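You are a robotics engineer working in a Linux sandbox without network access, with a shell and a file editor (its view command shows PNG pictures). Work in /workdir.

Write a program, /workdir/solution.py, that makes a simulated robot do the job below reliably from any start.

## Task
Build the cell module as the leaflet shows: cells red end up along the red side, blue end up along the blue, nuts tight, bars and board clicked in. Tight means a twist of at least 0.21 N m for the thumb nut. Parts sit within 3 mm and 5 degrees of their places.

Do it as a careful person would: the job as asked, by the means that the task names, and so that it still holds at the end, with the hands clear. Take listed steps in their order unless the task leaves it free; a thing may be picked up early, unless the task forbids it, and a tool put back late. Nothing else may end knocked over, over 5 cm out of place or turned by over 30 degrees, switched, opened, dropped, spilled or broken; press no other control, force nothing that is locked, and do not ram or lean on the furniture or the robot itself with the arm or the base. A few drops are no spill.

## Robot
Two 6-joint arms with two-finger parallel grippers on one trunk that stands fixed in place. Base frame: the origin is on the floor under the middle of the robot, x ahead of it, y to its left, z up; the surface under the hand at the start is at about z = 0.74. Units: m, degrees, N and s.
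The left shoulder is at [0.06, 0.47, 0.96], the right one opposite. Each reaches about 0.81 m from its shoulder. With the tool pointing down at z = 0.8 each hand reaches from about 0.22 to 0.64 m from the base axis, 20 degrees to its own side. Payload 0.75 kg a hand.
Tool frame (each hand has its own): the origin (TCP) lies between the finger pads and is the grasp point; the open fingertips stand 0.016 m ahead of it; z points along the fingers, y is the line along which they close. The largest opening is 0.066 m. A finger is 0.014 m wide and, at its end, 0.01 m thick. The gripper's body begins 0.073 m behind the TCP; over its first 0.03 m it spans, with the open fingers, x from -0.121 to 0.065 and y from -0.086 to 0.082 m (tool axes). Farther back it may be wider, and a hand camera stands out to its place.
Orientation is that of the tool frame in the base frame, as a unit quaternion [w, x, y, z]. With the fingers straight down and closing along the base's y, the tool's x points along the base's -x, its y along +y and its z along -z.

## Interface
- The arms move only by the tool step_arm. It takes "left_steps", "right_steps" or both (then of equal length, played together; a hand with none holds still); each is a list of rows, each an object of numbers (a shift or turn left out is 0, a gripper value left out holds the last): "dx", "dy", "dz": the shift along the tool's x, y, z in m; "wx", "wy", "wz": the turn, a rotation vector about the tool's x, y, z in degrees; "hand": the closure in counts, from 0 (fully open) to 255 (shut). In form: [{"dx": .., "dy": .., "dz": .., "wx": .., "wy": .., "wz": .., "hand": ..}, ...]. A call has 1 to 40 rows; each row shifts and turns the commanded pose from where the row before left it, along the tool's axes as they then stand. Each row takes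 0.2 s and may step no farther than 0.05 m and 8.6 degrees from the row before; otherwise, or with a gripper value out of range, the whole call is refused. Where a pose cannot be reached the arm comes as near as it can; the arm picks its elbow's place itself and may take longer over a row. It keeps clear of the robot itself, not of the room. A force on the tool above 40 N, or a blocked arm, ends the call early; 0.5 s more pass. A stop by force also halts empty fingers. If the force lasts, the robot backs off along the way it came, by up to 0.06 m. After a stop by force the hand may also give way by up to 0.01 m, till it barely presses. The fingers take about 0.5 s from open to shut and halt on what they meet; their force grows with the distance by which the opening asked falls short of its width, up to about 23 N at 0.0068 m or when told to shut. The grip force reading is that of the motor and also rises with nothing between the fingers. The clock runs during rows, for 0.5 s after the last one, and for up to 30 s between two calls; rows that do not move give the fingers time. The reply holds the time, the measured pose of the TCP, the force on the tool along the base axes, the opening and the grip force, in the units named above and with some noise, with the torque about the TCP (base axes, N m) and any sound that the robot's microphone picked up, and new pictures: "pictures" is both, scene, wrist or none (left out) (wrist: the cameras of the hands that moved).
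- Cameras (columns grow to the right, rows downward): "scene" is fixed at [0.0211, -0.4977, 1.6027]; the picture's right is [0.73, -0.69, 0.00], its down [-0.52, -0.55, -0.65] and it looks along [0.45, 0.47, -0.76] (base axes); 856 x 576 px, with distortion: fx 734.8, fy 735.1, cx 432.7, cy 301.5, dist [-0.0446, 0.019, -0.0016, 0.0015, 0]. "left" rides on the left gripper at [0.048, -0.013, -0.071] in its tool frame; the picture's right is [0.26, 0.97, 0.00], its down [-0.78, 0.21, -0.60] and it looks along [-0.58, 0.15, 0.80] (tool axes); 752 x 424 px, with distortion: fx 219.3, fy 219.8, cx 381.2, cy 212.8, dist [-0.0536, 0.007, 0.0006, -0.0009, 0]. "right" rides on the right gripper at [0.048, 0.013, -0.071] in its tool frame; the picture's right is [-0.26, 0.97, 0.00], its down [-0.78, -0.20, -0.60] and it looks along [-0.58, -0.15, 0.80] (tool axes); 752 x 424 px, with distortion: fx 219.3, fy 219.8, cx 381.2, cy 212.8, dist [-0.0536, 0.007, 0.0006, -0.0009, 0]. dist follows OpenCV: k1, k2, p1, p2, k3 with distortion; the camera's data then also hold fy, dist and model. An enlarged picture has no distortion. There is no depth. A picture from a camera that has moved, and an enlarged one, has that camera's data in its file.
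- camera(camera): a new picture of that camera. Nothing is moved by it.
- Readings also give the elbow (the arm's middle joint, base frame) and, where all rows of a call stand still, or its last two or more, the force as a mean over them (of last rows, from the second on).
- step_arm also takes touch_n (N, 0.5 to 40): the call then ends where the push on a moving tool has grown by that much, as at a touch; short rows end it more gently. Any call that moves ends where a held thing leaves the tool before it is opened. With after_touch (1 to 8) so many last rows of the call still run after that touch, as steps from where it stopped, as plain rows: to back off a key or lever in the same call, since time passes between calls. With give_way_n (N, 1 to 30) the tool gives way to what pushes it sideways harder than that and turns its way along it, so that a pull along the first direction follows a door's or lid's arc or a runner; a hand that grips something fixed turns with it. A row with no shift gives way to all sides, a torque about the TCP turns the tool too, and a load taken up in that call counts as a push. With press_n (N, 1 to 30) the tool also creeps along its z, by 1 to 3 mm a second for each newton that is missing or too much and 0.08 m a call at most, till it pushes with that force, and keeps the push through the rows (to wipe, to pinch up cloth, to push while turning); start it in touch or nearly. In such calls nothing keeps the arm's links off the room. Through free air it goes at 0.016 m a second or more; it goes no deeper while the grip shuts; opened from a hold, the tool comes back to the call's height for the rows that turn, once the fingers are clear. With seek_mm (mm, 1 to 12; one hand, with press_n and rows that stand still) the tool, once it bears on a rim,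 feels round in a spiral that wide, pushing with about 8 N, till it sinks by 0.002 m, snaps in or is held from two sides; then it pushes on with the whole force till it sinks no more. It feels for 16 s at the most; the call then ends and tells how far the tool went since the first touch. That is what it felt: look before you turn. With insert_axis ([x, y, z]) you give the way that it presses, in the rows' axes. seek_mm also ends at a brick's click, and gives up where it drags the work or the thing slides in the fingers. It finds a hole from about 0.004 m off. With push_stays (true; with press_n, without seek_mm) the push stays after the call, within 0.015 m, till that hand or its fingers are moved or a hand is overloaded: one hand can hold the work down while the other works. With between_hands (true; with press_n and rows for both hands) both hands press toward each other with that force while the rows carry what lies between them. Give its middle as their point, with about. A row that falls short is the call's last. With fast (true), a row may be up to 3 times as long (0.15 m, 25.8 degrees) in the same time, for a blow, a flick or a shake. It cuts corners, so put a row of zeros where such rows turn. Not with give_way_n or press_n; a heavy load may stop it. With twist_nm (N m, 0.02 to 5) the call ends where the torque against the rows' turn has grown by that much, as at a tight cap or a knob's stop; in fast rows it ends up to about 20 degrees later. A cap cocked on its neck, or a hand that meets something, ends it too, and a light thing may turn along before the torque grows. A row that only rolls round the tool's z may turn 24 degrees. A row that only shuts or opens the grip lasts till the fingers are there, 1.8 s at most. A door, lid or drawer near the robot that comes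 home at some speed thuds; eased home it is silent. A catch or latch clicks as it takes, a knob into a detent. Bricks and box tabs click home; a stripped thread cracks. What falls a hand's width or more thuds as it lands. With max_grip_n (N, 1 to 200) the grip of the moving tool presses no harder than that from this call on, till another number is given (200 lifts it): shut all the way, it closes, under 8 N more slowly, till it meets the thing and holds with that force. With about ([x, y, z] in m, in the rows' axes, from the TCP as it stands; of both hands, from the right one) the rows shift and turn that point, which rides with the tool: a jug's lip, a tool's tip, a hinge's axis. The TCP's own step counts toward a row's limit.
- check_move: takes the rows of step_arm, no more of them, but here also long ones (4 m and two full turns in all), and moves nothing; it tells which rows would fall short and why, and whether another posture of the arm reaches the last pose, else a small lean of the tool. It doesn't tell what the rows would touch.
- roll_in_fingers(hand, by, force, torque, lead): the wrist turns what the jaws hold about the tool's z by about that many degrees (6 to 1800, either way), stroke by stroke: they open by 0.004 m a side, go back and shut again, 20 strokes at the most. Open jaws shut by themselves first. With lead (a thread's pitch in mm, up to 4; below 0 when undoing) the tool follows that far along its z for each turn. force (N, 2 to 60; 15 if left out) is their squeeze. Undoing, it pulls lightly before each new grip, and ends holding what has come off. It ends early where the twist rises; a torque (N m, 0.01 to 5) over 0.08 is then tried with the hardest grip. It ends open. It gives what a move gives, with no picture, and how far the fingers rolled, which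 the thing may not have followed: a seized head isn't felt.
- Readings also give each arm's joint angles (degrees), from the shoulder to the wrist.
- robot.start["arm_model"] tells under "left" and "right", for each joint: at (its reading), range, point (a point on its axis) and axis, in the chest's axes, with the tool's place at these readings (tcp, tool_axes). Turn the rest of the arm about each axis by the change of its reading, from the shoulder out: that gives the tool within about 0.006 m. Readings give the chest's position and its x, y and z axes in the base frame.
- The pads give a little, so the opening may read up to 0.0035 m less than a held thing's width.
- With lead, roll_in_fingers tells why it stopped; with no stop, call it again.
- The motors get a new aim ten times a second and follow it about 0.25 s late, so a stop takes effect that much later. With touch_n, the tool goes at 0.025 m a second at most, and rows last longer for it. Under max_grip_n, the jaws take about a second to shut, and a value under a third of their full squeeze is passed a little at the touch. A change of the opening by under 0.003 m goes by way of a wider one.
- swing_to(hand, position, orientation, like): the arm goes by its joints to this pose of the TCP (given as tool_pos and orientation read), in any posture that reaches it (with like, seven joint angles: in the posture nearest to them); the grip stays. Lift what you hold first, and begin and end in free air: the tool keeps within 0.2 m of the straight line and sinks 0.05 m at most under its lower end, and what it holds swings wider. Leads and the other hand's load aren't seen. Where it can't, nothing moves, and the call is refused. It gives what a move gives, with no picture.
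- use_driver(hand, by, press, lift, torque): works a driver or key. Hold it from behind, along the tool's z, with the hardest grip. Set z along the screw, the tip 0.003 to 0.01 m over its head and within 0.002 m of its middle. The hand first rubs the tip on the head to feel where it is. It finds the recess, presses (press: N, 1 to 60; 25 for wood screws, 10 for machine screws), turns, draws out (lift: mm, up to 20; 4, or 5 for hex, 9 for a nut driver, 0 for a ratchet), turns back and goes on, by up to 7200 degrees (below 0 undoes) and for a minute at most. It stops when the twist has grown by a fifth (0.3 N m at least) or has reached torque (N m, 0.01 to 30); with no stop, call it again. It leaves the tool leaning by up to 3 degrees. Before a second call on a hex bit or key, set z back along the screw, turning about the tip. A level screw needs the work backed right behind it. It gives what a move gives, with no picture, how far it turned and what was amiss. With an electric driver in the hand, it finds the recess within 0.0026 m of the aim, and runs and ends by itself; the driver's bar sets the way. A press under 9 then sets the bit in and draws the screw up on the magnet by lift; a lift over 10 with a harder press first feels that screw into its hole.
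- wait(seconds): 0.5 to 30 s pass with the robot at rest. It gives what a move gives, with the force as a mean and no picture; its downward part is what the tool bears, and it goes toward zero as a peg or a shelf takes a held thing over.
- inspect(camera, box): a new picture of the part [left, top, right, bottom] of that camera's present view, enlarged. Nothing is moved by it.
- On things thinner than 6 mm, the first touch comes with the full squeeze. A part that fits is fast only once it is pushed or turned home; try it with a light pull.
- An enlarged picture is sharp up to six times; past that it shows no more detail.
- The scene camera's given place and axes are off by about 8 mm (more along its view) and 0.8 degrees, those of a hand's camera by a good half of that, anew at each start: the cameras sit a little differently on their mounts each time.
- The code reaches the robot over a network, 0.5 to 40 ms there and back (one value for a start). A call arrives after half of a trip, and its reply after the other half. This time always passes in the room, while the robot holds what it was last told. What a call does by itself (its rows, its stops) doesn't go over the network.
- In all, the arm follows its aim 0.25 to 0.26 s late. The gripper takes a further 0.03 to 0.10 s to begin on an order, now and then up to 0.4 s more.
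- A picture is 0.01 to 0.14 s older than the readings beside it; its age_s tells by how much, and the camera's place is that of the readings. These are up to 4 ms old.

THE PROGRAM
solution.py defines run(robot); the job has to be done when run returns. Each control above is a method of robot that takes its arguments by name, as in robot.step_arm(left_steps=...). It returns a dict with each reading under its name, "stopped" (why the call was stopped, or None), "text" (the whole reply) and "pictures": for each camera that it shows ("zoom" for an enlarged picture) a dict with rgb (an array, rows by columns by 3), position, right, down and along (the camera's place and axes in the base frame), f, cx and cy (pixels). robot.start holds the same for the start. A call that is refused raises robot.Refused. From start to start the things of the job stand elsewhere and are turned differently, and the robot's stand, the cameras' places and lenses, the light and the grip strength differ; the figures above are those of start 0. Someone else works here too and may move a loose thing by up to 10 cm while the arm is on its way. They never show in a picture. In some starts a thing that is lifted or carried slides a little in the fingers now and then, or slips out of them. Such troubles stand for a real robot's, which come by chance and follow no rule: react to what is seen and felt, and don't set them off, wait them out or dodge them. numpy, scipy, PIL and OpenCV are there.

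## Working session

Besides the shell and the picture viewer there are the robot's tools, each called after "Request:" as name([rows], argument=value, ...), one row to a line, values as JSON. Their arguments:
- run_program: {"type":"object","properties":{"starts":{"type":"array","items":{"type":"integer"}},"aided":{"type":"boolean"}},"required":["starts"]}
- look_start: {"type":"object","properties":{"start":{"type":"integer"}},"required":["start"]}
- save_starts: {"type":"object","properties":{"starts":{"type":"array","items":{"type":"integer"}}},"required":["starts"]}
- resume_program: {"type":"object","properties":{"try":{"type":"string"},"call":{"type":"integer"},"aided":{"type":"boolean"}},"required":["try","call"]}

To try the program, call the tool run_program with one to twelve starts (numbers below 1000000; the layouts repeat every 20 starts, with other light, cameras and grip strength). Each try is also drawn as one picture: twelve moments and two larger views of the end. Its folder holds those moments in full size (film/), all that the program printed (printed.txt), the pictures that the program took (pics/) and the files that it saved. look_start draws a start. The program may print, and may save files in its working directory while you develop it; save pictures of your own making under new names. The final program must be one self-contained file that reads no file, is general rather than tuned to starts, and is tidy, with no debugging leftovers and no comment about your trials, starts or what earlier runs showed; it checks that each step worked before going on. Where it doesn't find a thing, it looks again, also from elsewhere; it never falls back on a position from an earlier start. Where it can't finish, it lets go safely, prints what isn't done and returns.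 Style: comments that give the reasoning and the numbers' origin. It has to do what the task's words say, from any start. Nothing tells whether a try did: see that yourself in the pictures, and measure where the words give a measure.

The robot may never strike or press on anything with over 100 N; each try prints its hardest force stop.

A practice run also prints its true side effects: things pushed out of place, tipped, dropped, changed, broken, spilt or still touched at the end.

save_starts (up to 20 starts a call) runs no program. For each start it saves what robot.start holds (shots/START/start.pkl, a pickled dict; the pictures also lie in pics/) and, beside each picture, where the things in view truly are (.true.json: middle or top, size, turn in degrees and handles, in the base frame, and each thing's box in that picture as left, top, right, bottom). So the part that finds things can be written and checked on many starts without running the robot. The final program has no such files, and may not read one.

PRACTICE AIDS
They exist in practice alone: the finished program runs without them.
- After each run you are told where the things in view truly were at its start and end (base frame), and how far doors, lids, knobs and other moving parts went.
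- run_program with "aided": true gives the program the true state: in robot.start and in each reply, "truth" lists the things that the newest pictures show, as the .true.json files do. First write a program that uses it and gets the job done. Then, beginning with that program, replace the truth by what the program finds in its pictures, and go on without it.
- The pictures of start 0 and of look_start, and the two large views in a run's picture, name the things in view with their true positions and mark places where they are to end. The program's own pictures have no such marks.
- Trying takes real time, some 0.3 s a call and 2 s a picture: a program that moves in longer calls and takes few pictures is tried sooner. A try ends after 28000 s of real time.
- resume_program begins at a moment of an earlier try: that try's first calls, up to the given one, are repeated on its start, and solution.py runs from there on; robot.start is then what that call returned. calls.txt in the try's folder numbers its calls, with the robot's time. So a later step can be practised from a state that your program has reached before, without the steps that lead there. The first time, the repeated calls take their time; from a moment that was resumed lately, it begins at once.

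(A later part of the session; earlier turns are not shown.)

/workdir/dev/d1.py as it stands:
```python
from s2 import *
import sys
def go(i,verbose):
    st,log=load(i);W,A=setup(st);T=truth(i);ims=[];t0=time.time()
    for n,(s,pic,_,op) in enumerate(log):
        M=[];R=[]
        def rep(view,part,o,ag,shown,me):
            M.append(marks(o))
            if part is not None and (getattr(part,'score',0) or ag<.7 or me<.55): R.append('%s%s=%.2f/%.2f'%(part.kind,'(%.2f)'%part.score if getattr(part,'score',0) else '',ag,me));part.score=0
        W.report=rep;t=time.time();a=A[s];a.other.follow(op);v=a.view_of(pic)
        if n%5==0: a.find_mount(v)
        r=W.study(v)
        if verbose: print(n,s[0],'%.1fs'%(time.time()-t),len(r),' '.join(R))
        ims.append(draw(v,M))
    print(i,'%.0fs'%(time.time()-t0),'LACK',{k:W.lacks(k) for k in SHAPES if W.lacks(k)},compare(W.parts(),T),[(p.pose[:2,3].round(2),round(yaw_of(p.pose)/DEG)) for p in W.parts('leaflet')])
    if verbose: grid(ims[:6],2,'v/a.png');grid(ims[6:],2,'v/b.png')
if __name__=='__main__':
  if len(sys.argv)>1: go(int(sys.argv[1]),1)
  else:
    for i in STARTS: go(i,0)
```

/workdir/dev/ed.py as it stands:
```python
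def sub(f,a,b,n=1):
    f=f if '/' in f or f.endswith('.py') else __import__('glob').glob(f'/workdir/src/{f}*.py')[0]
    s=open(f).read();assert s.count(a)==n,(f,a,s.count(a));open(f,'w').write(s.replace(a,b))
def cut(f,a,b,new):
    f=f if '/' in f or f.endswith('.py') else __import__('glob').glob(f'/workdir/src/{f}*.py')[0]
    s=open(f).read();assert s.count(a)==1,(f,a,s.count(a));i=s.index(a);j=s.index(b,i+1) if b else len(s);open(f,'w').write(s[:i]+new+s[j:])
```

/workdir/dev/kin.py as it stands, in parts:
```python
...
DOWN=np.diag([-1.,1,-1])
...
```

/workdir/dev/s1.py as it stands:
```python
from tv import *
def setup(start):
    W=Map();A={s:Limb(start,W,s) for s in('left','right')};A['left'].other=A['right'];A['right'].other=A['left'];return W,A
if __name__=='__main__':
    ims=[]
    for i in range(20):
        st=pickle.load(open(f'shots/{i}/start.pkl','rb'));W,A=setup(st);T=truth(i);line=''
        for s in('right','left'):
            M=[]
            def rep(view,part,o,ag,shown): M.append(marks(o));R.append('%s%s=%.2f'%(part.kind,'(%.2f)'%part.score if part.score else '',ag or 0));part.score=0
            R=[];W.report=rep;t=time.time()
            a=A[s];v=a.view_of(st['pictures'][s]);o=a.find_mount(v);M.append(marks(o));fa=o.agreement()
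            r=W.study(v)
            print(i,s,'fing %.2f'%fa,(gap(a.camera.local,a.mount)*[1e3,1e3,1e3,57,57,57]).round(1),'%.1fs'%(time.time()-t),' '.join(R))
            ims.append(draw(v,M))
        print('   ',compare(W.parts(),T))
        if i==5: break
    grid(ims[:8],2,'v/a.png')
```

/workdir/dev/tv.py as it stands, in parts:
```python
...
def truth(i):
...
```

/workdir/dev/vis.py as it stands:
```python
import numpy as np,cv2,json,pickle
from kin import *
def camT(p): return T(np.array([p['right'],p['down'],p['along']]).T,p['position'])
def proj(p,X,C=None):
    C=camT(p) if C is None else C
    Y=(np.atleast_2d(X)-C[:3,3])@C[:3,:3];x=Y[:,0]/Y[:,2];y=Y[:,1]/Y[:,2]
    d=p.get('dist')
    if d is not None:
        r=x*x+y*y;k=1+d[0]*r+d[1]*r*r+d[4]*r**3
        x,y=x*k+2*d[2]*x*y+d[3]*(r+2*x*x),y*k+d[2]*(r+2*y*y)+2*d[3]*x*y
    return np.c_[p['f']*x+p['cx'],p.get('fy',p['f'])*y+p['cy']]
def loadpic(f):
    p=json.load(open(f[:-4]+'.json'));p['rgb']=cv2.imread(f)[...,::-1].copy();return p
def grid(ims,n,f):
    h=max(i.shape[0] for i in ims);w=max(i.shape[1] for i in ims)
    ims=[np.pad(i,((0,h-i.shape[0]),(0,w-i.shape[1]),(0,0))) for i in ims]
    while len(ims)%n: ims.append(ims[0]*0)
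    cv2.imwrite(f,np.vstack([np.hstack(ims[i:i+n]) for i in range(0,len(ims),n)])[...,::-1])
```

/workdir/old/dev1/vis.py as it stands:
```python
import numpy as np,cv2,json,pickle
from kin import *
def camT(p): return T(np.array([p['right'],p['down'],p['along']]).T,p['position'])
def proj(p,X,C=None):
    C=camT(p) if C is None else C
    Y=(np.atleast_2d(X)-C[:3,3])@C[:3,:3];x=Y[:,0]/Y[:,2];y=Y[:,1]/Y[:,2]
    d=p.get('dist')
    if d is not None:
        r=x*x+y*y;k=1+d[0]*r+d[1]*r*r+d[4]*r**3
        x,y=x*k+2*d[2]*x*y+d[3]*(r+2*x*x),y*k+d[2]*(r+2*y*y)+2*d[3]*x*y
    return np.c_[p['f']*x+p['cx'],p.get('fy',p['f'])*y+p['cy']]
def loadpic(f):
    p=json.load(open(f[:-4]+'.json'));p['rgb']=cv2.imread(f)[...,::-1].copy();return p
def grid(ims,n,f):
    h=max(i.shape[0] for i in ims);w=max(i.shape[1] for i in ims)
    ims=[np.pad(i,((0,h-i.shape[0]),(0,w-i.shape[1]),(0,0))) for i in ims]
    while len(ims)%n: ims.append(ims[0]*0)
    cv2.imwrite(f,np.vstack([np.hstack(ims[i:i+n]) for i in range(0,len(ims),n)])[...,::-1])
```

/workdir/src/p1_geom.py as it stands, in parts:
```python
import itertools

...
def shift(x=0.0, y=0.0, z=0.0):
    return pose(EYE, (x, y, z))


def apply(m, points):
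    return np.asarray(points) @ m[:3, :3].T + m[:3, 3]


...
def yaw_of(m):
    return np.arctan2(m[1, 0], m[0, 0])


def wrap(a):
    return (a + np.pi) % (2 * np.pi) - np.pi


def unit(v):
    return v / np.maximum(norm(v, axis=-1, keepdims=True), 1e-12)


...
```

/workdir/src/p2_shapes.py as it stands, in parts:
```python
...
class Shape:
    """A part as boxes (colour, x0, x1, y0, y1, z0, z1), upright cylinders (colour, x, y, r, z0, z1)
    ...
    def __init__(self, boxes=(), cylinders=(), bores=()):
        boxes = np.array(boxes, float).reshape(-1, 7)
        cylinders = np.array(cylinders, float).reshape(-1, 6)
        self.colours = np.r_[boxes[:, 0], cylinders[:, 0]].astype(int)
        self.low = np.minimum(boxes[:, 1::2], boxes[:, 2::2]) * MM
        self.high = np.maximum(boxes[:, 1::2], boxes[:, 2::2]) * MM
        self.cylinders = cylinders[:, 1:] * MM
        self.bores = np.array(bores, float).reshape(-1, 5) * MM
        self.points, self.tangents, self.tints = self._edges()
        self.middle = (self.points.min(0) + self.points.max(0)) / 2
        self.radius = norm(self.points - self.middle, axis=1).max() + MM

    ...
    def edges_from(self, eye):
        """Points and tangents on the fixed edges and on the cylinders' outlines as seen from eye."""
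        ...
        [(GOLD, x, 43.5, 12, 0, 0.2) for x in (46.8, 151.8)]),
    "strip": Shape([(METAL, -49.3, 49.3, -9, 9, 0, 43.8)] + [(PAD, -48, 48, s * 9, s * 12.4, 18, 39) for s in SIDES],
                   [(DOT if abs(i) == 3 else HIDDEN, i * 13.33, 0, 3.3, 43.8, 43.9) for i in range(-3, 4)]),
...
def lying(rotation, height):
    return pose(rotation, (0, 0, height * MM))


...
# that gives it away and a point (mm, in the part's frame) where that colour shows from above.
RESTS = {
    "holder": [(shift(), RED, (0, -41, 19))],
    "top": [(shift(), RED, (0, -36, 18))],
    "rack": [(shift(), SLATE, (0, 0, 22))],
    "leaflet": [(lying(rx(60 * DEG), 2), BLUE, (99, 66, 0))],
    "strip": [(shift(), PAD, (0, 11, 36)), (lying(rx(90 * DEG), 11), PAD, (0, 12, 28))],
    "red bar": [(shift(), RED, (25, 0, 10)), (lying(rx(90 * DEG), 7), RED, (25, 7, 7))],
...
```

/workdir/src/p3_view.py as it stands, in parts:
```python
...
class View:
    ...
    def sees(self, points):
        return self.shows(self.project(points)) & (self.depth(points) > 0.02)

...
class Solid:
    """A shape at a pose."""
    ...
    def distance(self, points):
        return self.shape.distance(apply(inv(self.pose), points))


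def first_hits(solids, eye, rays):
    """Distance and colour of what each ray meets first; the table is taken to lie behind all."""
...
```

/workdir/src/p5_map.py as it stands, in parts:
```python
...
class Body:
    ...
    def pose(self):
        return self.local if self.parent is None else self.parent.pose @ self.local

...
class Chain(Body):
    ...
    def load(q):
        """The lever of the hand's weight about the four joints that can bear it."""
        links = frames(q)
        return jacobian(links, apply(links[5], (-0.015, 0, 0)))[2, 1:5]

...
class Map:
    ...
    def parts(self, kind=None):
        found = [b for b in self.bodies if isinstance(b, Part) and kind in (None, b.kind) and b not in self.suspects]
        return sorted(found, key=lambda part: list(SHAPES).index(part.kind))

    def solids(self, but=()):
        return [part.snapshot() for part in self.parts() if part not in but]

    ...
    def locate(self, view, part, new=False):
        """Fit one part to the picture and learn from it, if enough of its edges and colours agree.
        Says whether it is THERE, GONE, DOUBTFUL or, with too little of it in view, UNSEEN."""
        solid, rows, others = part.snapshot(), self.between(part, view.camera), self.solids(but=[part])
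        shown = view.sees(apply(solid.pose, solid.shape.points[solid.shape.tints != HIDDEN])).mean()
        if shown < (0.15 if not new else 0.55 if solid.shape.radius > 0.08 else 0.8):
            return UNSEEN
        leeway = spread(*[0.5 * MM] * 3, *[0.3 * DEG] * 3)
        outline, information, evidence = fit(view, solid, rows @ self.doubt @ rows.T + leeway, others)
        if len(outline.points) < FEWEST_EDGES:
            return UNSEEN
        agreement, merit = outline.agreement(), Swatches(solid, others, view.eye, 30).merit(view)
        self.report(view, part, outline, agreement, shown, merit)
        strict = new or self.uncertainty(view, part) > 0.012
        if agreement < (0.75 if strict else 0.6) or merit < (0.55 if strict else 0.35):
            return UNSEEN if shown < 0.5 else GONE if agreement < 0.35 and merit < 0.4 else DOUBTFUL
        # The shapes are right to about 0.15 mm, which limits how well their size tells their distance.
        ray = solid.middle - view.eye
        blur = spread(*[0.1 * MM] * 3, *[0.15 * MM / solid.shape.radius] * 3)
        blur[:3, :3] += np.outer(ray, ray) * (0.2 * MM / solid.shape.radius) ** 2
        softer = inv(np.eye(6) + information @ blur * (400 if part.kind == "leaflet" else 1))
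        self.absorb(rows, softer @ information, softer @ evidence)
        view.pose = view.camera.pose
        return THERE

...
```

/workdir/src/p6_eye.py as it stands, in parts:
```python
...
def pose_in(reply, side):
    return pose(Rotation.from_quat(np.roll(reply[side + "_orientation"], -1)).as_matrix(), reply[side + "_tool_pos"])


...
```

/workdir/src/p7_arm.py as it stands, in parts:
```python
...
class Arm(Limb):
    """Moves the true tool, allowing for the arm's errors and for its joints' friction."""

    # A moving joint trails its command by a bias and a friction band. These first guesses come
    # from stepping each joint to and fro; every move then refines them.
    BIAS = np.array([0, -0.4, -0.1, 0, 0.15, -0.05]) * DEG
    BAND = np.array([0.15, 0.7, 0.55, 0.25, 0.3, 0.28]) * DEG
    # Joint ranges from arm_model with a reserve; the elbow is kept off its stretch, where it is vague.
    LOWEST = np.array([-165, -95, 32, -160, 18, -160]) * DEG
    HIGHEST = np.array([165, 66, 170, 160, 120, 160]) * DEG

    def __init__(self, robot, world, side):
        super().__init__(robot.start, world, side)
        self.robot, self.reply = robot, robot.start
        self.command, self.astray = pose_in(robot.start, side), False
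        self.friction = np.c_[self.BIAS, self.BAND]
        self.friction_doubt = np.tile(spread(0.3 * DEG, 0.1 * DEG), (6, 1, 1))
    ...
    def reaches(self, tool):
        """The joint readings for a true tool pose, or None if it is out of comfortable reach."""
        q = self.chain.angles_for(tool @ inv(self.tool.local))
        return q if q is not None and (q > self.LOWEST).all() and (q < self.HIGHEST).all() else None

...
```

View /workdir/v/a.png

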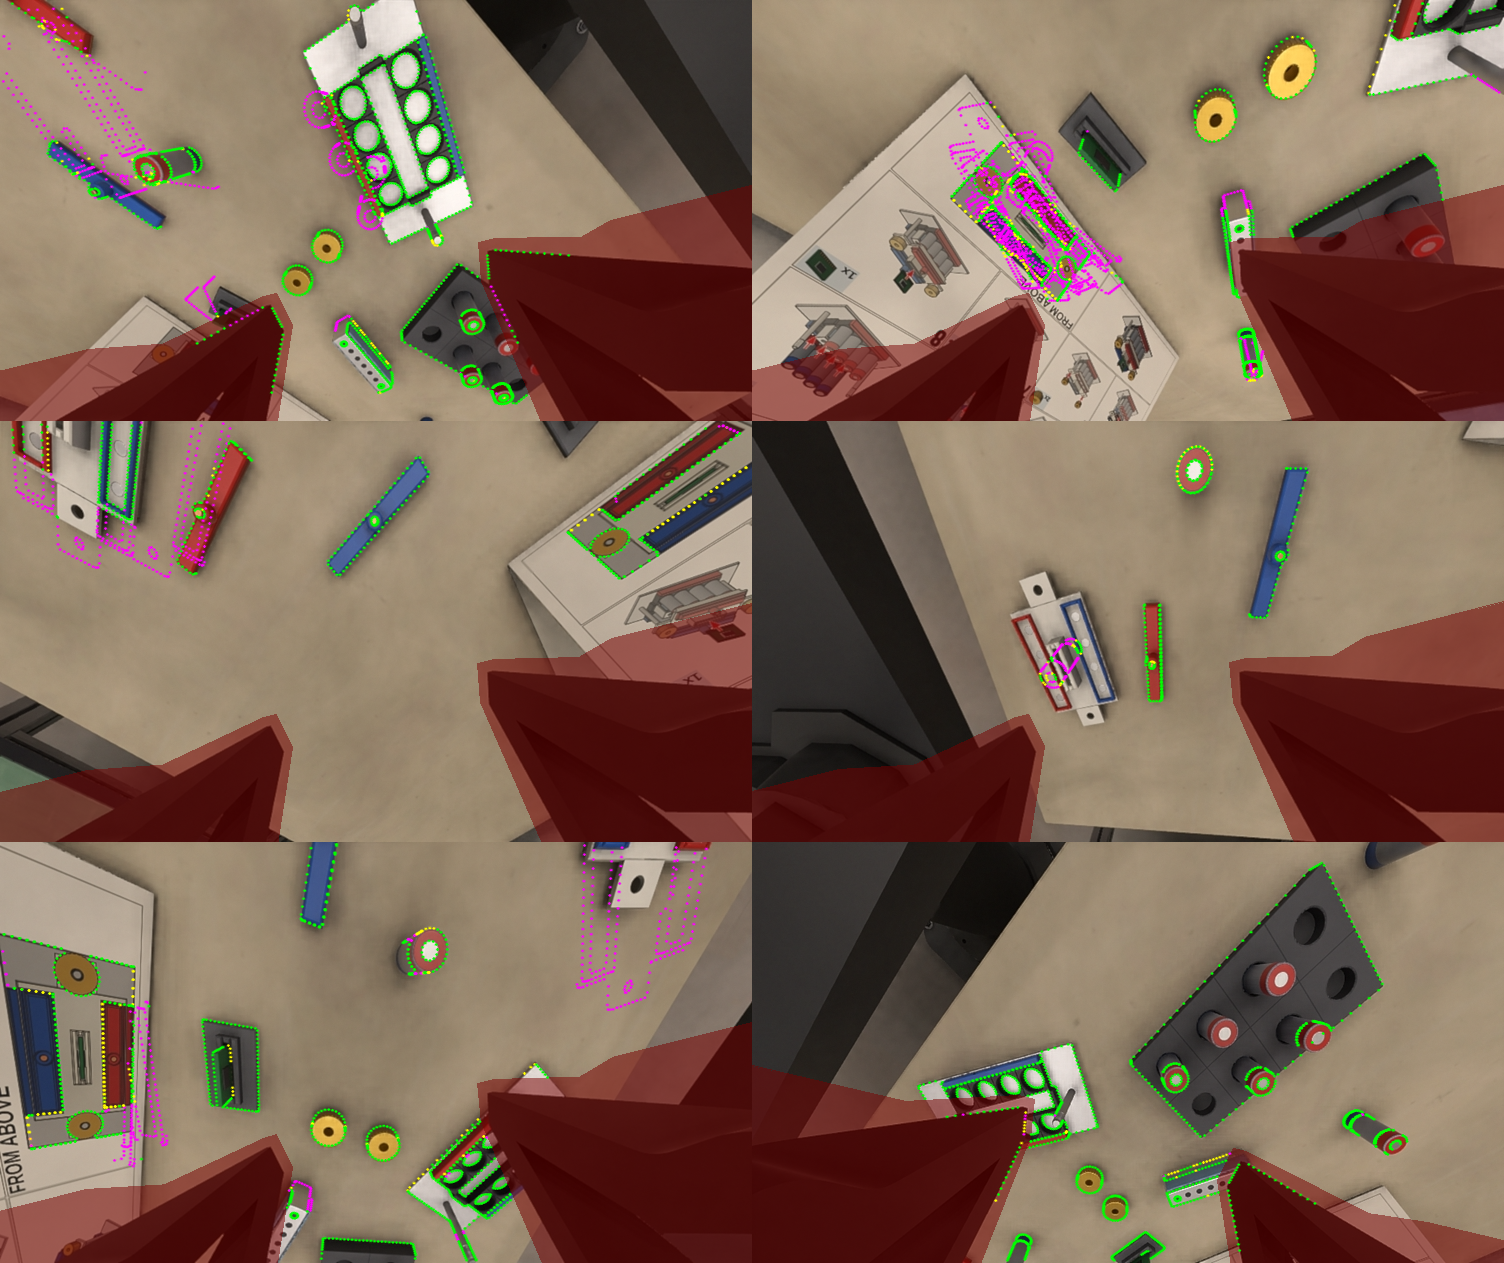

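```bash
cd /workdir && PYTHONPATH=dev python - <<'E'
from ed import *
sub('p2','''    "strip": Shape([(METAL, -49.3, 49.3, -9, 9, 0, 43.8)] + [(PAD, -48, 48, s * 9, s * 12.4, 18, 39) for s in SIDES],''','''    # The strip's upright metal faces mirror the table.
    "strip": Shape([(WOOD, -49.3, 49.3, -9, 9, 0, 43.6), (METAL, -49.3, 49.3, -9, 9, 43.6, 43.8)]
                   + [(PAD, -48, 48, s * 9, s * 12.4, 18, 39) for s in SIDES],''')
sub('p2','''    "leaflet": [(lying(rx(60 * DEG), 2), BLUE, (99, 66, 0))],
''','')
sub('p2','''RESTS = {
''','''RESTS = {
    "leaflet": [(lying(rx(60 * DEG), 2), BLUE, (99, 66, 0))],
''')
sub('p5','''        shown = view.sees(apply(solid.pose, solid.shape.points[solid.shape.tints != HIDDEN])).mean()
''','''        marks = apply(solid.pose, solid.shape.points[solid.shape.tints != HIDDEN][::3])
        screens = [p for p in self.parts() if p is not part and p.kind not in ("rack", "stand")]
        clear = first_hits(screens, view.eye, unit(marks - view.eye))[0] > norm(marks - view.eye, axis=1)
        shown = (view.sees(marks) & clear).mean()
''')
sub('p5','0.55 if solid.shape.radius > 0.08 else 0.8','0.6 if solid.shape.radius > 0.08 else 0.75')
E
export OMP_NUM_THREADS=1; python dev/d1.py
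```

```text
0 25s LACK {} holder:0.1 top:0.7 rack:0.3 strip:0.4 red bar:1.4 blue bar:0.8 board:0.5 stand:0.5 nut:0.2 nut:0.7 cell:0.3 cell:0.2 cell:0.3 cell:1.0 cell:1.0 cell:0.2 cell:1.0 cell:0.3 | gauge 1.6mm -0.09deg [(array([ 0.73, -0.05]), -93)]
2 18s LACK {} holder:0.6 top:0.8 rack:0.5 strip:0.2 red bar:0.6 blue bar:1.6 board:0.6 stand:0.5 nut:0.6 nut:0.4 cell:0.2 cell:0.5 cell:0.5 cell:0.4 cell:0.2 cell:0.5 cell:0.4 cell:0.9 | gauge 3.2mm 0.50deg [(array([ 0.74, -0.05]), -92)]
3 18s LACK {} holder:0.3 top:0.7 rack:49.8 strip:0.2 red bar:1.1 blue bar:0.6 board:0.4 stand:0.4 nut:0.6 nut:1.2 cell:0.6 cell:0.6 cell:1.0 cell:0.4 cell:0.5 cell:0.5 cell:0.4 cell:0.7 | gauge 9.5mm 0.91deg [(array([ 0.69, -0.02]), -90)]
6 23s LACK {} holder:0.5 top:1.1 rack:0.4 strip:0.6 red bar:1.1 blue bar:0.8 board:0.3 stand:0.2 nut:0.6 nut:0.7 cell:0.5 cell:0.5 cell:0.7 cell:0.5 cell:0.6 cell:0.4 cell:0.4 cell:0.5 | gauge 1.6mm 0.40deg [(array([ 0.74, -0.12]), -101)]
9 23s LACK {} holder:0.3 top:0.6 rack:50.2 strip:0.1 red bar:0.9 blue bar:0.8 board:0.6 stand:0.5 nut:0.5 nut:0.2 cell:0.3 cell:0.5 cell:0.7 cell:1.1 cell:1.0 cell:0.7 cell:0.8 cell:0.5 | gauge 6.2mm 0.17deg [(array([ 0.65, -0.01]), -101)]
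13 32s LACK {} holder:0.5 top:1.5 rack:50.2 strip:0.5 red bar:0.7 blue bar:0.8 board:0.4 stand:0.2 nut:1.1 nut:0.5 cell:0.5 cell:0.4 cell:0.3 cell:1.1 cell:0.2 cell:0.4 cell:0.4 cell:0.2 | gauge 5.3mm -0.16deg [(array([ 0.74, -0.07]), -91)]
15 25s LACK {} holder:0.1 top:0.2 rack:1.0 strip:0.6 red bar:0.2 blue bar:0.1 board:1.2 stand:0.9 nut:0.8 nut:0.5 cell:0.5 cell:0.5 cell:0.2 cell:0.5 cell:0.6 cell:0.3 cell:1.0 cell:0.5 | gauge 6.4mm -0.41deg [(array([ 0.66, -0.12]), -85)]
18 21s LACK {} holder:0.1 top:0.8 rack:0.7 strip:0.3 red bar:0.4 blue bar:0.2 board:0.6 stand:0.6 nut:0.5 nut:0.4 cell:0.7 cell:0.5 cell:0.7 cell:0.3 cell:0.3 cell:0.2 cell:0.1 cell:1.0 | gauge 4.6mm 0.34deg [(array([ 0.71, -0.05]), -84)]
```

```bash
cd /workdir
ls v runs runs/00[1-4]*/pics | head -120
```

```text
runs:
002_start1
003_start1
004_start0
005_start1
005_start12
005_start4
005_start9
006_start0
007_start0
007_start13
007_start15
007_start18
007_start2
007_start3
007_start6
007_start9

runs/002_start1/pics:
000_left.json
000_left.png
000_right.json
000_right.png
000_scene.json
000_scene.png

runs/003_start1/pics:
000_left.json
000_left.png
000_right.json
000_right.png
000_scene.json
000_scene.png
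001_zoom.json
001_zoom.png
002_zoom.json
002_zoom.png
003_zoom.json
003_zoom.png
004_zoom.json
004_zoom.png
005_zoom.json
005_zoom.png
006_zoom.json
006_zoom.png
007_zoom.json
007_zoom.png
008_zoom.json
008_zoom.png
009_zoom.json
009_zoom.png
010_zoom.json
010_zoom.png
011_zoom.json
011_zoom.png
012_zoom.json
012_zoom.png
013_zoom.json
013_zoom.png
014_zoom.json
014_zoom.png

runs/004_start0/pics:
000_left.json
000_left.png
000_right.json
000_right.png
000_scene.json
000_scene.png
068_right.json
068_right.png
069_zoom.json
069_zoom.png
070_right.json
070_right.png
071_right.json
071_right.png
072_right.json
072_right.png
073_right.json
073_right.png
075_right.json
075_right.png

v:
a.png
b.png
c.png
sc0.png
sc1.png
sc2.png
sc3.png
sc4.png
```

```bash
cd /workdir && python - <<'E'
import sys;sys.path.insert(0,'dev')
from s2 import *
ims=[cv2.resize(cv2.imread(f)[...,::-1],None,fx=.45,fy=.45,interpolation=cv2.INTER_AREA) for f in sorted(glob.glob('runs/003_start1/pics/*zoom.png'))]
grid(ims,4,'v/a.png')
E
```

```text
(no output)
```

View /workdir/v/a.png

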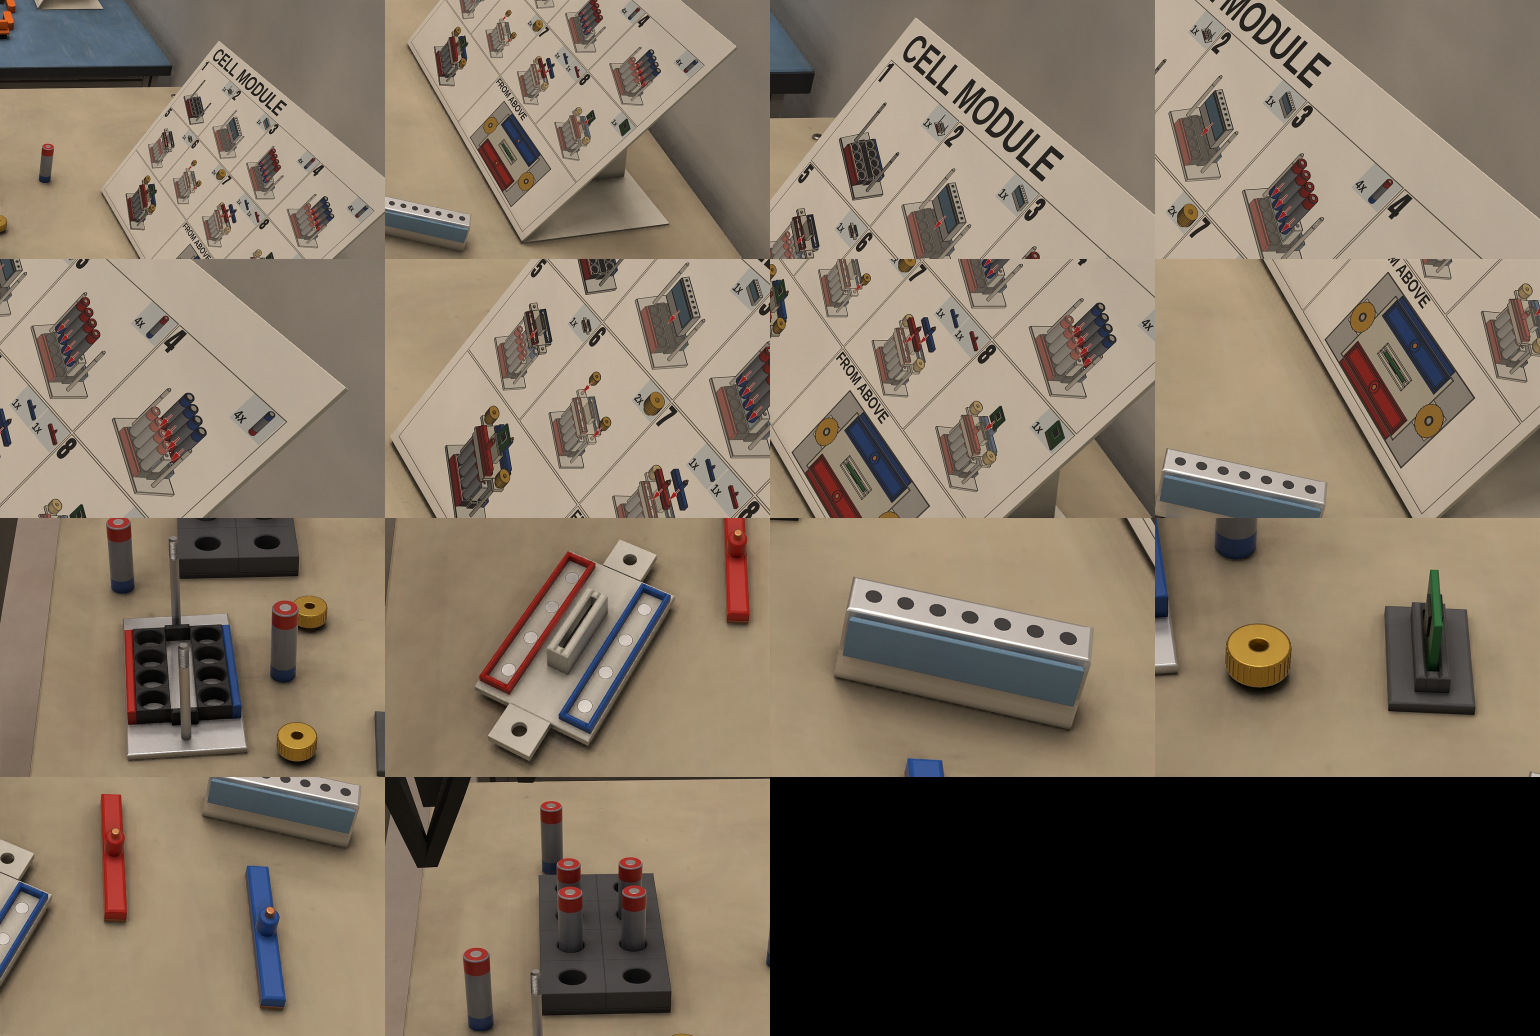

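```bash
cd /workdir && python - <<'E'
import sys;sys.path.insert(0,'dev')
from s2 import *
F=sorted(glob.glob('runs/003_start1/pics/*zoom.png'))
def crop(n,x,y,r): return cv2.resize(cv2.convertScaleAbs(cv2.imread(F[n])[y-r:y+r,x-r:x+r,::-1].copy(),alpha=1.5),(450,450),interpolation=cv2.INTER_CUBIC)
grid([crop(6,490,390,110),crop(7,500,265,70),crop(5,230,450,110),crop(11,620,250,150)],4,'v/a.png')
E
```

```text
(no output)
```

View /workdir/v/a.png

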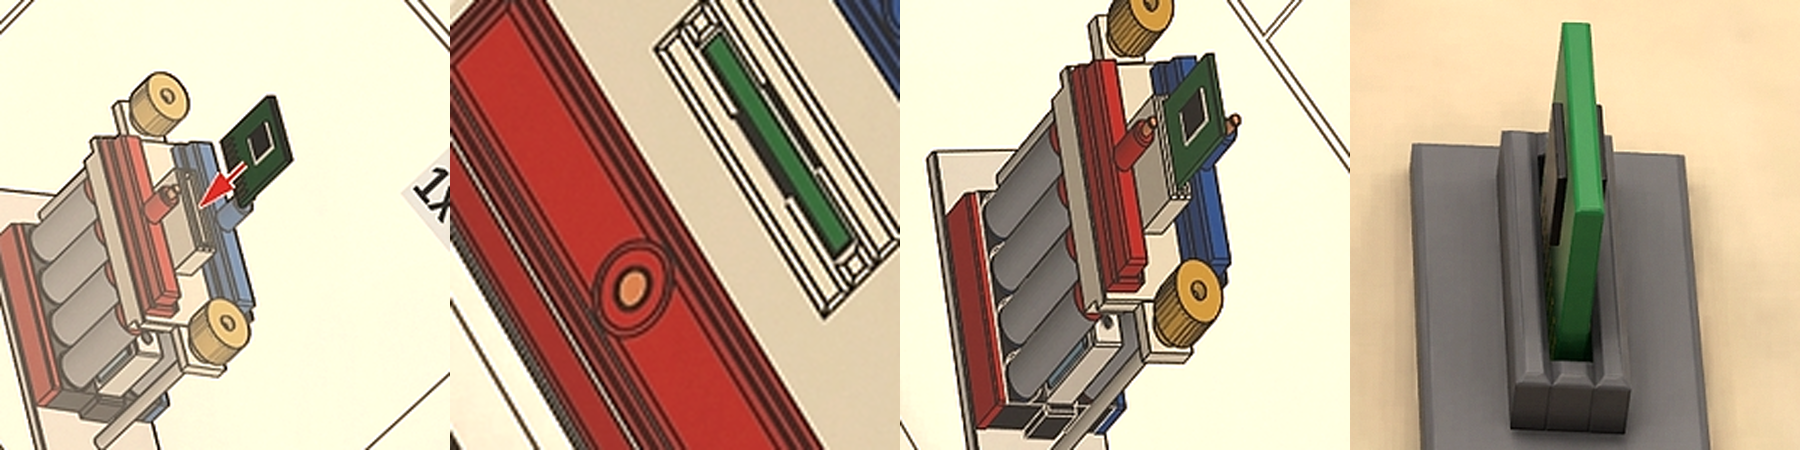

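```bash
cd /workdir && cat > src/p8_plan.py <<'E'


# ---------------------------------------------------------------- choosing how to hold a part

# The pads press hardest midway between the TCP and the fingertips.
PINCH = np.array([FINGER_X / 2, 0, 8 * MM])
TRAVEL = TABLE + 0.21

# Per kind: the direction of closing in the part's frame (degrees), the width there, and the height
# above the part's foot down to which the fingertips may reach (mm).
HOLDS = {
    "cell": [(90, 20.7, 45.6)],
    "strip": [(90, 24.8, 22)],
    "top": [(90, 13.6, 20), (0, 50, 16)],
    "nut": [(90, 30.4, 6.5)],
    "red bar": [(a, 12.8, 12.2) for a in range(0, 180, 30)],
    "blue bar": [(a, 12.8, 12.2) for a in range(0, 180, 30)],
    "board": [(90, 7.4, 18), (0, 40, 18)],
}


def alike(kind):
    """The turns about its upright axis that leave a part looking the same."""
    return [pose(rz(a * DEG)) for a in range(0, 360, {"top": 360, "cell": 15, "nut": 15}.get(kind, 180))]


@functools.cache
def hand_shape(opening_mm, tips=True):
    """The gripper in boxes, from the task's figures and the finger wedges in the pictures."""
    boxes, x = [(BLACK, -121, 65, -86, 82, -160, -73)], FINGER_X / MM
    for s in SIDES:
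        y = s * opening_mm / 2
        boxes += [(BLACK, x - 8.5, x + 7.5, y, y + s * 10, -8, 16)] * tips
        boxes += [(BLACK, x - 14, x + 14, y, y + s * 18, -28, -8), (BLACK, x - 22, x + 28, y, y + s * 36, -73, -28)]
    return Shape(boxes)


def clearance(solid, obstacles, enough=0.015):
    """The least distance of a solid from the table and the obstacles, up to enough."""
    points = apply(solid.pose, solid.shape.points)
    least = enough
    for other in obstacles:
        near = points[norm(points - other.middle, axis=1) < other.shape.radius + least]
        if len(near) or norm(other.middle - solid.middle) < solid.shape.radius:
            least = min(least, other.distance(near).min(initial=least),
                        solid.distance(apply(other.pose, other.shape.skin)).min())
        if least == 0:
            break
    return least


class Grasp:
    """The tool's pose in the frame of an upright part (or of a cell on its head), tilted about the
    line of closing and, for a part that can be had in no other way, leaning across it."""

    def __init__(self, kind, hold, tilt, lean=0):
        closing, width, floor = hold
        self.kind, self.width, self.tilt, self.lean = kind, width * MM, tilt, lean
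        axes = rz((closing - 90) * DEG) @ rx(lean * DEG) @ ry(-tilt * DEG) @ DOWN
        # The fingertip's lower corner, 8 mm ahead of the pinch and 7 mm beside it, sets the height.
        height = (floor + 8 * np.cos(tilt * DEG) + 7 * abs(np.sin(tilt * DEG))) * MM
        self.local = pose(axes, height * UP - axes @ (PINCH * (kind != "nut", 1, 1)))
        self.cost = (tilt / (22 if tilt > 0 else 14)) ** 2 + (lean / 4) ** 2
        if kind.endswith("bar"):
            # Fingers that close along a bar can bear on its back when they press it in.
            self.cost += 1.5 * np.sin(closing * DEG) ** 2

    def opening(self, spare):
        return min(self.width + 2 * spare, WIDEST)


@functools.cache
def grasps(kind):
    holds = [(a + half, w, h) for a, w, h in HOLDS[kind] for half in ((0,) if kind in ROUND else (0, 180))]
    return [Grasp(kind, hold, tilt) for hold in holds for tilt in (0, 8, 16, 24, 32, 40, 48, 56, -8, -16, -24, -32)]


def upright(part):
    """The pose of a standing part as its grasps take it: a cell's upper end counts as its top."""
    return part.pose if part.pose[2, 2] > 0 else part.pose @ FLIP


FLIP = pose(rx(np.pi), (0, 0, CELL_LENGTH))


def strain(q):
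    """A cost that grows as the elbow nears its stretch and the other joints their limits."""
    room = np.minimum(q - Arm.LOWEST, Arm.HIGHEST - q) / DEG
    return np.sum(np.square(np.maximum(1 - room / [20, 15, 25, 20, 15, 20], 0)) * [1, 1, 3, 1, 1, 1]) + 0.1 * q[5] ** 2


def best_pose(arm, grasp, where, obstacles, spare, rise, turns=None):
    """Cost and tool pose of the best way for an arm to have a part at a pose with this grasp, such
    that it can also lift it straight up by rise."""
    options = []
    for same in alike(grasp.kind) if turns is None else turns:
        tool = where @ same @ grasp.local
        q, above = arm.reaches(tool), arm.reaches(shift(z=rise) @ tool)
        if q is not None and above is not None:
            options.append((max(strain(q), strain(above)), tool))
    best = (np.inf, None)
    hand = hand_shape(round(grasp.opening(spare) / MM))
    for cost, tool in sorted(options, key=lambda option: option[0]):
        if cost < best[0]:
            room = clearance(Solid(hand, tool), obstacles)
            room = min(room, apply(tool, hand.points)[:, 2].min() - TABLE + 5 * MM)
            cost += 3 * (1 - room / 0.015) ** 2 + 8 * max(1 - room / (3 * MM), 0)
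            if room > 0.8 * MM and cost < best[0]:
                best = (cost, tool)
    return best
E
PYTHONPATH=dev python - <<'E'
from ed import *
sub('p1','import itertools','import functools\nimport itertools')
sub('p2','''        self.middle = (self''','''        self.skin = self.edges_from((1, 0.3, 0))[0]
        self.middle = (self''')
sub('p7','LOWEST = np.array([-165, -95, 32,','LOWEST = np.array([-165, -95, 27,')
E
cat > dev/q1.py <<'E'
from tv import *
class R:
    def __init__(s,st): s.start=st
def mk(i):
    st=pickle.load(open(f'shots/{i}/start.pkl','rb'));W=Map();A=[Arm(R(st),W,s) for s in('left','right')];A[0].other,A[1].other=A[1],A[0]
    for p in truth(i): W.add(p,np.eye(6)*1e-8)
    return W,A
if __name__=='__main__':
  for i in range(20):
    W,A=mk(i);t=time.time();out=[];H=W.parts('holder')[0]
    for p in W.parts():
        if p.kind not in HOLDS: continue
        r=[]
        for a in A:
            c=[(best_pose(a,g,p.pose,W.solids([p]),.005,.03)[0]+g.cost,g.tilt) for g in grasps(p.kind)]
            r.append((*min(c),a.side[0]))
        c,tl,s=min(r)
        if c>2 : out.append('%s:%s%.1f/%d'%(p.kind,s,c,tl))
    print(i,'%.0fs'%(time.time()-t),H.pose[:2,3].round(2),round(yaw_of(H.pose)/DEG),' '.join(out))
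E
OMP_NUM_THREADS=1 python dev/q1.py
```

```text
0 10s [ 0.36 -0.04] 84 
1 12s [0.33 0.05] -87 
2 10s [ 0.44 -0.09] -93 strip:linf/-32 nut:r5.8/40 cell:linf/-32
3 12s [ 0.38 -0.17] -141 
4 13s [0.4  0.06] -6 board:linf/-32 nut:r4.6/40
5 12s [ 0.37 -0.1 ] -3 strip:linf/-32
6 12s [ 0.44 -0.13] -92 board:r2.2/24 cell:r2.6/32
7 15s [ 0.38 -0.09] 138 strip:r3.0/16 cell:l3.4/32
8 13s [ 0.41 -0.07] -10 board:r2.6/24 cell:l2.9/32
9 15s [ 0.31 -0.07] 62 strip:r3.8/40
10 15s [ 0.38 -0.11] 9 strip:r2.5/16 cell:l2.7/32
11 14s [ 0.4  -0.06] -32 strip:linf/-32 board:r2.1/24 nut:r2.6/24
12 16s [ 0.32 -0.11] -109 strip:l3.4/32
13 14s [0.39 0.06] -154 strip:l4.6/40 blue bar:r2.7/24 board:r6.5/48
14 14s [ 0.38 -0.07] -45 strip:l2.7/32 board:linf/-32
15 14s [ 0.33 -0.05] -121 board:r2.1/24
16 14s [ 0.33 -0.05] -90 strip:l2.3/24 board:r3.5/32
17 13s [ 0.34 -0.12] -20 
18 11s [ 0.38 -0.14] -175 strip:linf/-32
19 12s [ 0.36 -0.09] 89 board:r4.5/40
```

```bash
cd /workdir && cat > dev/q2.py <<'E'
from q1 import *
for i in range(20):
    W,A=mk(i)
    for p in W.parts():
        if p.kind not in HOLDS: continue
        d=[p.pose[:2,3]-a.shoulder[:2] for a in A]
        if min(map(norm,d))>(.585 if p.kind in('strip','board','top') else .68):
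            print(i,p.kind,p.pose[:2,3].round(3),[(round(norm(v),3),round(wrap(2*(yaw_of(p.pose)-np.arctan2(v[1],v[0])))/2/DEG)) for v in d])
E
OMP_NUM_THREADS=1 python dev/q2.py | sed 's/np.float64//g'
```

```text
0 strip [0.527 0.107] [((0.592), 81), ((0.742), -8)]
1 board [ 0.495 -0.031] [((0.663), -47), ((0.618), 39)]
2 strip [0.607 0.145] [((0.636), 63), ((0.823), -16)]
2 board [ 0.569 -0.161] [((0.811), -31), ((0.596), 67)]
2 nut [ 0.609 -0.034] [((0.745), -9), ((0.701), 90)]
2 cell [ 0.694 -0.072] [((0.834), 21), ((0.749), -52)]
3 strip [0.55  0.079] [((0.627), 42), ((0.736), -45)]
3 board [ 0.612 -0.174] [((0.848), -4), ((0.626), -81)]
4 board [0.599 0.033] [((0.694), -66), ((0.737), 32)]
4 nut [ 0.655 -0.105] [((0.828), 78), ((0.698), 2)]
5 strip [0.575 0.028] [((0.679), -22), ((0.716), 73)]
5 board [ 0.605 -0.214] [((0.875), -32), ((0.602), 72)]
6 board [ 0.642 -0.175] [((0.869), -28), ((0.652), 77)]
6 cell [ 0.584 -0.029] [((0.724), -75), ((0.685), 21)]
7 strip [ 0.559 -0.125] [((0.776), 14), ((0.607), -71)]
7 cell [0.572 0.001] [((0.694), 72), ((0.696), -13)]
8 board [ 0.615 -0.108] [((0.801), -18), ((0.663), 83)]
8 cell [ 0.559 -0.006] [((0.69), -31), ((0.681), 62)]
9 strip [0.517 0.043] [((0.625), -67), ((0.687), 22)]
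9 board [ 0.568 -0.109] [((0.77), -39), ((0.623), 57)]
10 strip [0.47  0.009] [((0.617), 66), ((0.63), -31)]
10 board [ 0.603 -0.237] [((0.891), -4), ((0.591), -79)]
10 cell [0.568 0.007] [((0.687), 75), ((0.697), -10)]
11 strip [0.57  0.006] [((0.69), 14), ((0.698), -71)]
11 board [ 0.616 -0.189] [((0.862), -61), ((0.623), 42)]
12 strip [0.565 0.008] [((0.684), 20), ((0.695), -65)]
13 strip [0.615 0.062] [((0.689), -32), ((0.769), 68)]
13 board [ 0.603 -0.043] [((0.747), -42), ((0.691), 57)]
14 strip [0.557 0.065] [((0.641), -46), ((0.73), 48)]
14 board [ 0.639 -0.082] [((0.8), -57), ((0.697), 45)]
15 strip [0.614 0.156] [((0.637), 43), ((0.836), -35)]
15 board [ 0.597 -0.102] [((0.784), -14), ((0.651), 85)]
16 strip [0.598 0.128] [((0.637), 45), ((0.804), -35)]
16 board [ 0.565 -0.006] [((0.694), -9), ((0.686), 85)]
17 strip [ 0.534 -0.067] [((0.716), 80), ((0.622), -9)]
18 strip [ 0.58  -0.023] [((0.716), 36), ((0.686), -48)]
18 board [ 0.583 -0.195] [((0.846), -31), ((0.591), 69)]
19 board [ 0.581 -0.014] [((0.711), -78), ((0.692), 18)]
```

```bash
cd /workdir && python - <<'E'
import sys;sys.path.insert(0,'dev')
from tv import *
from vis import proj
ims=[]
for i in range(20):
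    st=pickle.load(open(f'shots/{i}/start.pkl','rb'));p=st['pictures']['scene']
    for s in('left','right'):
        T=pose_in(st,s);c=proj(p,apply(T,[-.02,0,-.07]))[0];r=int(.17*p['f']/norm(T[:3,3]-p['position']))
        if c[0]>r and c[0]<856-r and c[1]>r and c[1]<576-r:
            im=cv2.convertScaleAbs(np.asarray(p['rgb']),alpha=1.8)[int(c[1])-r:int(c[1])+r,int(c[0])-r:int(c[0])+r];ims.append(cv2.resize(im,(380,380),interpolation=cv2.INTER_CUBIC))
print(len(ims));grid(ims[:8],4,'v/a.png')
E
```

```text
28
```

View /workdir/v/a.png

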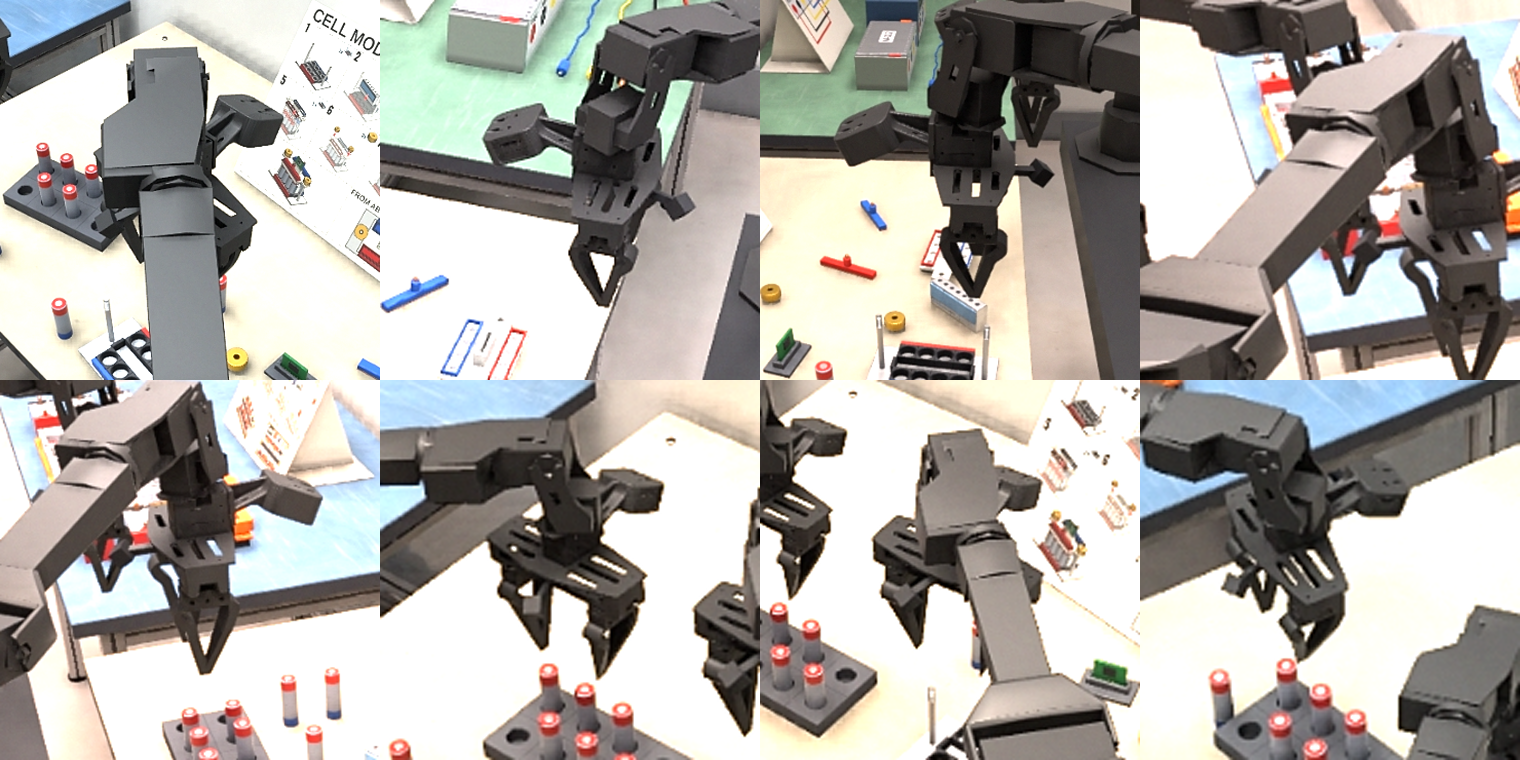

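```bash
cd /workdir && PYTHONPATH=dev python - <<'E'
from ed import *
sub('p8','''    boxes, x = [(BLACK, -121, 65, -86, 82, -160, -73)], FINGER_X / MM
''','''    rail, camera, mount = (-30, 34, -86, 86, -160, -73), (34, 68, -28, 28, -95, -62), (-125, -30, -36, 36, -160, -85)
    boxes, x = [(BLACK, *box) for box in (rail, camera, mount)], FINGER_X / MM
''')
sub('p8','def hand_shape(opening_mm, tips=True)','def hand_shape(opening_mm)')
sub('p8','-8, 16)] * tips','-8, 16)]')
cut('p8','class Grasp:','    def opening','''class Grasp:
    """The tool's pose in the frame of an upright part (or of a cell on its head), tilted about the
    line of closing to reach farther."""

    def __init__(self, kind, hold, tilt):
        closing, width, floor = hold
        self.kind, self.width, self.tilt = kind, width * MM, tilt
        axes = rz((closing - 90) * DEG) @ ry(-tilt * DEG) @ DOWN
        # The fingertip's lower corner, 8 mm ahead of the pinch and 7 mm beside it, sets the height.
        self.pinch = (floor + 8 * np.cos(tilt * DEG) + 7 * abs(np.sin(tilt * DEG))) * MM * UP
        self.local = pose(axes, self.pinch - axes @ (PINCH * (kind != "nut", 1, 1)))
        self.cost = (tilt / (22 if tilt > 0 else 14)) ** 2
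        if kind.endswith("bar"):
            # Fingers that close along a bar can bear on its back when they press it in.
            self.cost += 1.5 * np.sin(closing * DEG) ** 2

    def skews(self):
        """Costs and turns by which the jaws may meet the part askew; they square it up as they shut."""
        yield 0, np.eye(4)
        for yaw, lean in itertools.product((0, -11, 11, -22, 22), (0, -10, 10)) if self.kind == "strip" else ():
            if yaw or lean:
                askew = pose(rz(yaw * DEG) @ rx(lean * DEG))
                yield 1 + (yaw / 13) ** 2 + (lean / 5) ** 2, shift(*self.pinch) @ askew @ shift(*-self.pinch)

''')
cut('p8','def best_pose',None,'''def best_pose(arm, grasp, where, obstacles, rise, picking, limit=np.inf):
    """Cost and tool pose of the best way for an arm to have a part at a pose with this grasp, such
    that it can also lift it straight up by rise. Ways that cost more than the limit are left out."""
    options = []
    for same, (cost, skew) in itertools.product(alike(grasp.kind), grasp.skews()):
        if cost < limit and (picking or not cost):
            tool = where @ same @ skew @ grasp.local
            above = arm.reaches(shift(z=rise) @ tool)
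            q = None if above is None else arm.reaches(tool)
            if q is not None:
                options.append((cost + max(strain(q), strain(above)), tool))
    best = (np.inf, None)
    for cost, tool in sorted(options, key=lambda option: option[0]):
        if cost < min(best[0], limit):
            hand = hand_shape(round(grasp.opening(tool, where, picking) / MM))
            room = min(clearance(Solid(hand, tool), obstacles), apply(tool, hand.points)[:, 2].min() - TABLE + 8 * MM)
            cost += 3 * (1 - room / 0.015) ** 2 + 8 * max(1 - room / (3 * MM), 0)
            if room > 0.8 * MM and cost < best[0]:
                best = (cost, tool)
    return best
''')
cut('p8','    def opening','@functools.cache\ndef grasps','''    def opening(self, tool, where, picking):
        """How wide the jaws open to take the part, with more room if askew, or to let it go."""
        askew = 0 if self.kind != "strip" else np.sqrt(max(1 - (tool[:3, 1] @ where[:3, 1]) ** 2, 0))
        return min(self.width + (13 * MM + 0.05 * askew if picking else 5.5 * MM), WIDEST)


''')
E
sed -i 's/W.solids(\[p\]),.005,.03)/W.solids([p]),.03,True)/' dev/q1.py; OMP_NUM_THREADS=1 python dev/q1.py
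```

```text
0 14s [ 0.36 -0.04] 84 
1 15s [0.33 0.05] -87 
2 9s [ 0.44 -0.09] -93 strip:l4.7/24 nut:r4.4/40 cell:linf/-32
3 11s [ 0.38 -0.17] -141 
4 11s [0.4  0.06] -6 board:l4.9/40 nut:r4.3/40
5 12s [ 0.37 -0.1 ] -3 strip:l3.4/32
6 11s [ 0.44 -0.13] -92 board:r2.1/24 cell:r2.6/32
7 15s [ 0.38 -0.09] 138 strip:r2.6/24 cell:l3.4/32
8 13s [ 0.41 -0.07] -10 board:r2.6/24 cell:l2.9/32
9 11s [ 0.31 -0.07] 62 strip:r3.9/40
10 12s [ 0.38 -0.11] 9 strip:r2.4/16 cell:l2.7/32
11 13s [ 0.4  -0.06] -32 strip:l7.0/40 board:r2.0/24 nut:r2.3/24
12 13s [ 0.32 -0.11] -109 strip:l3.4/32
13 11s [0.39 0.06] -154 strip:l4.6/40 blue bar:r2.7/24 board:r6.6/48
14 13s [ 0.38 -0.07] -45 strip:l2.7/32 board:linf/-32
15 14s [ 0.33 -0.05] -121 board:r2.0/24
16 14s [ 0.33 -0.05] -90 strip:l2.3/24 board:r3.5/32
17 13s [ 0.34 -0.12] -20 
18 10s [ 0.38 -0.14] -175 strip:r7.5/48
19 13s [ 0.36 -0.09] 89 board:r4.5/40
```

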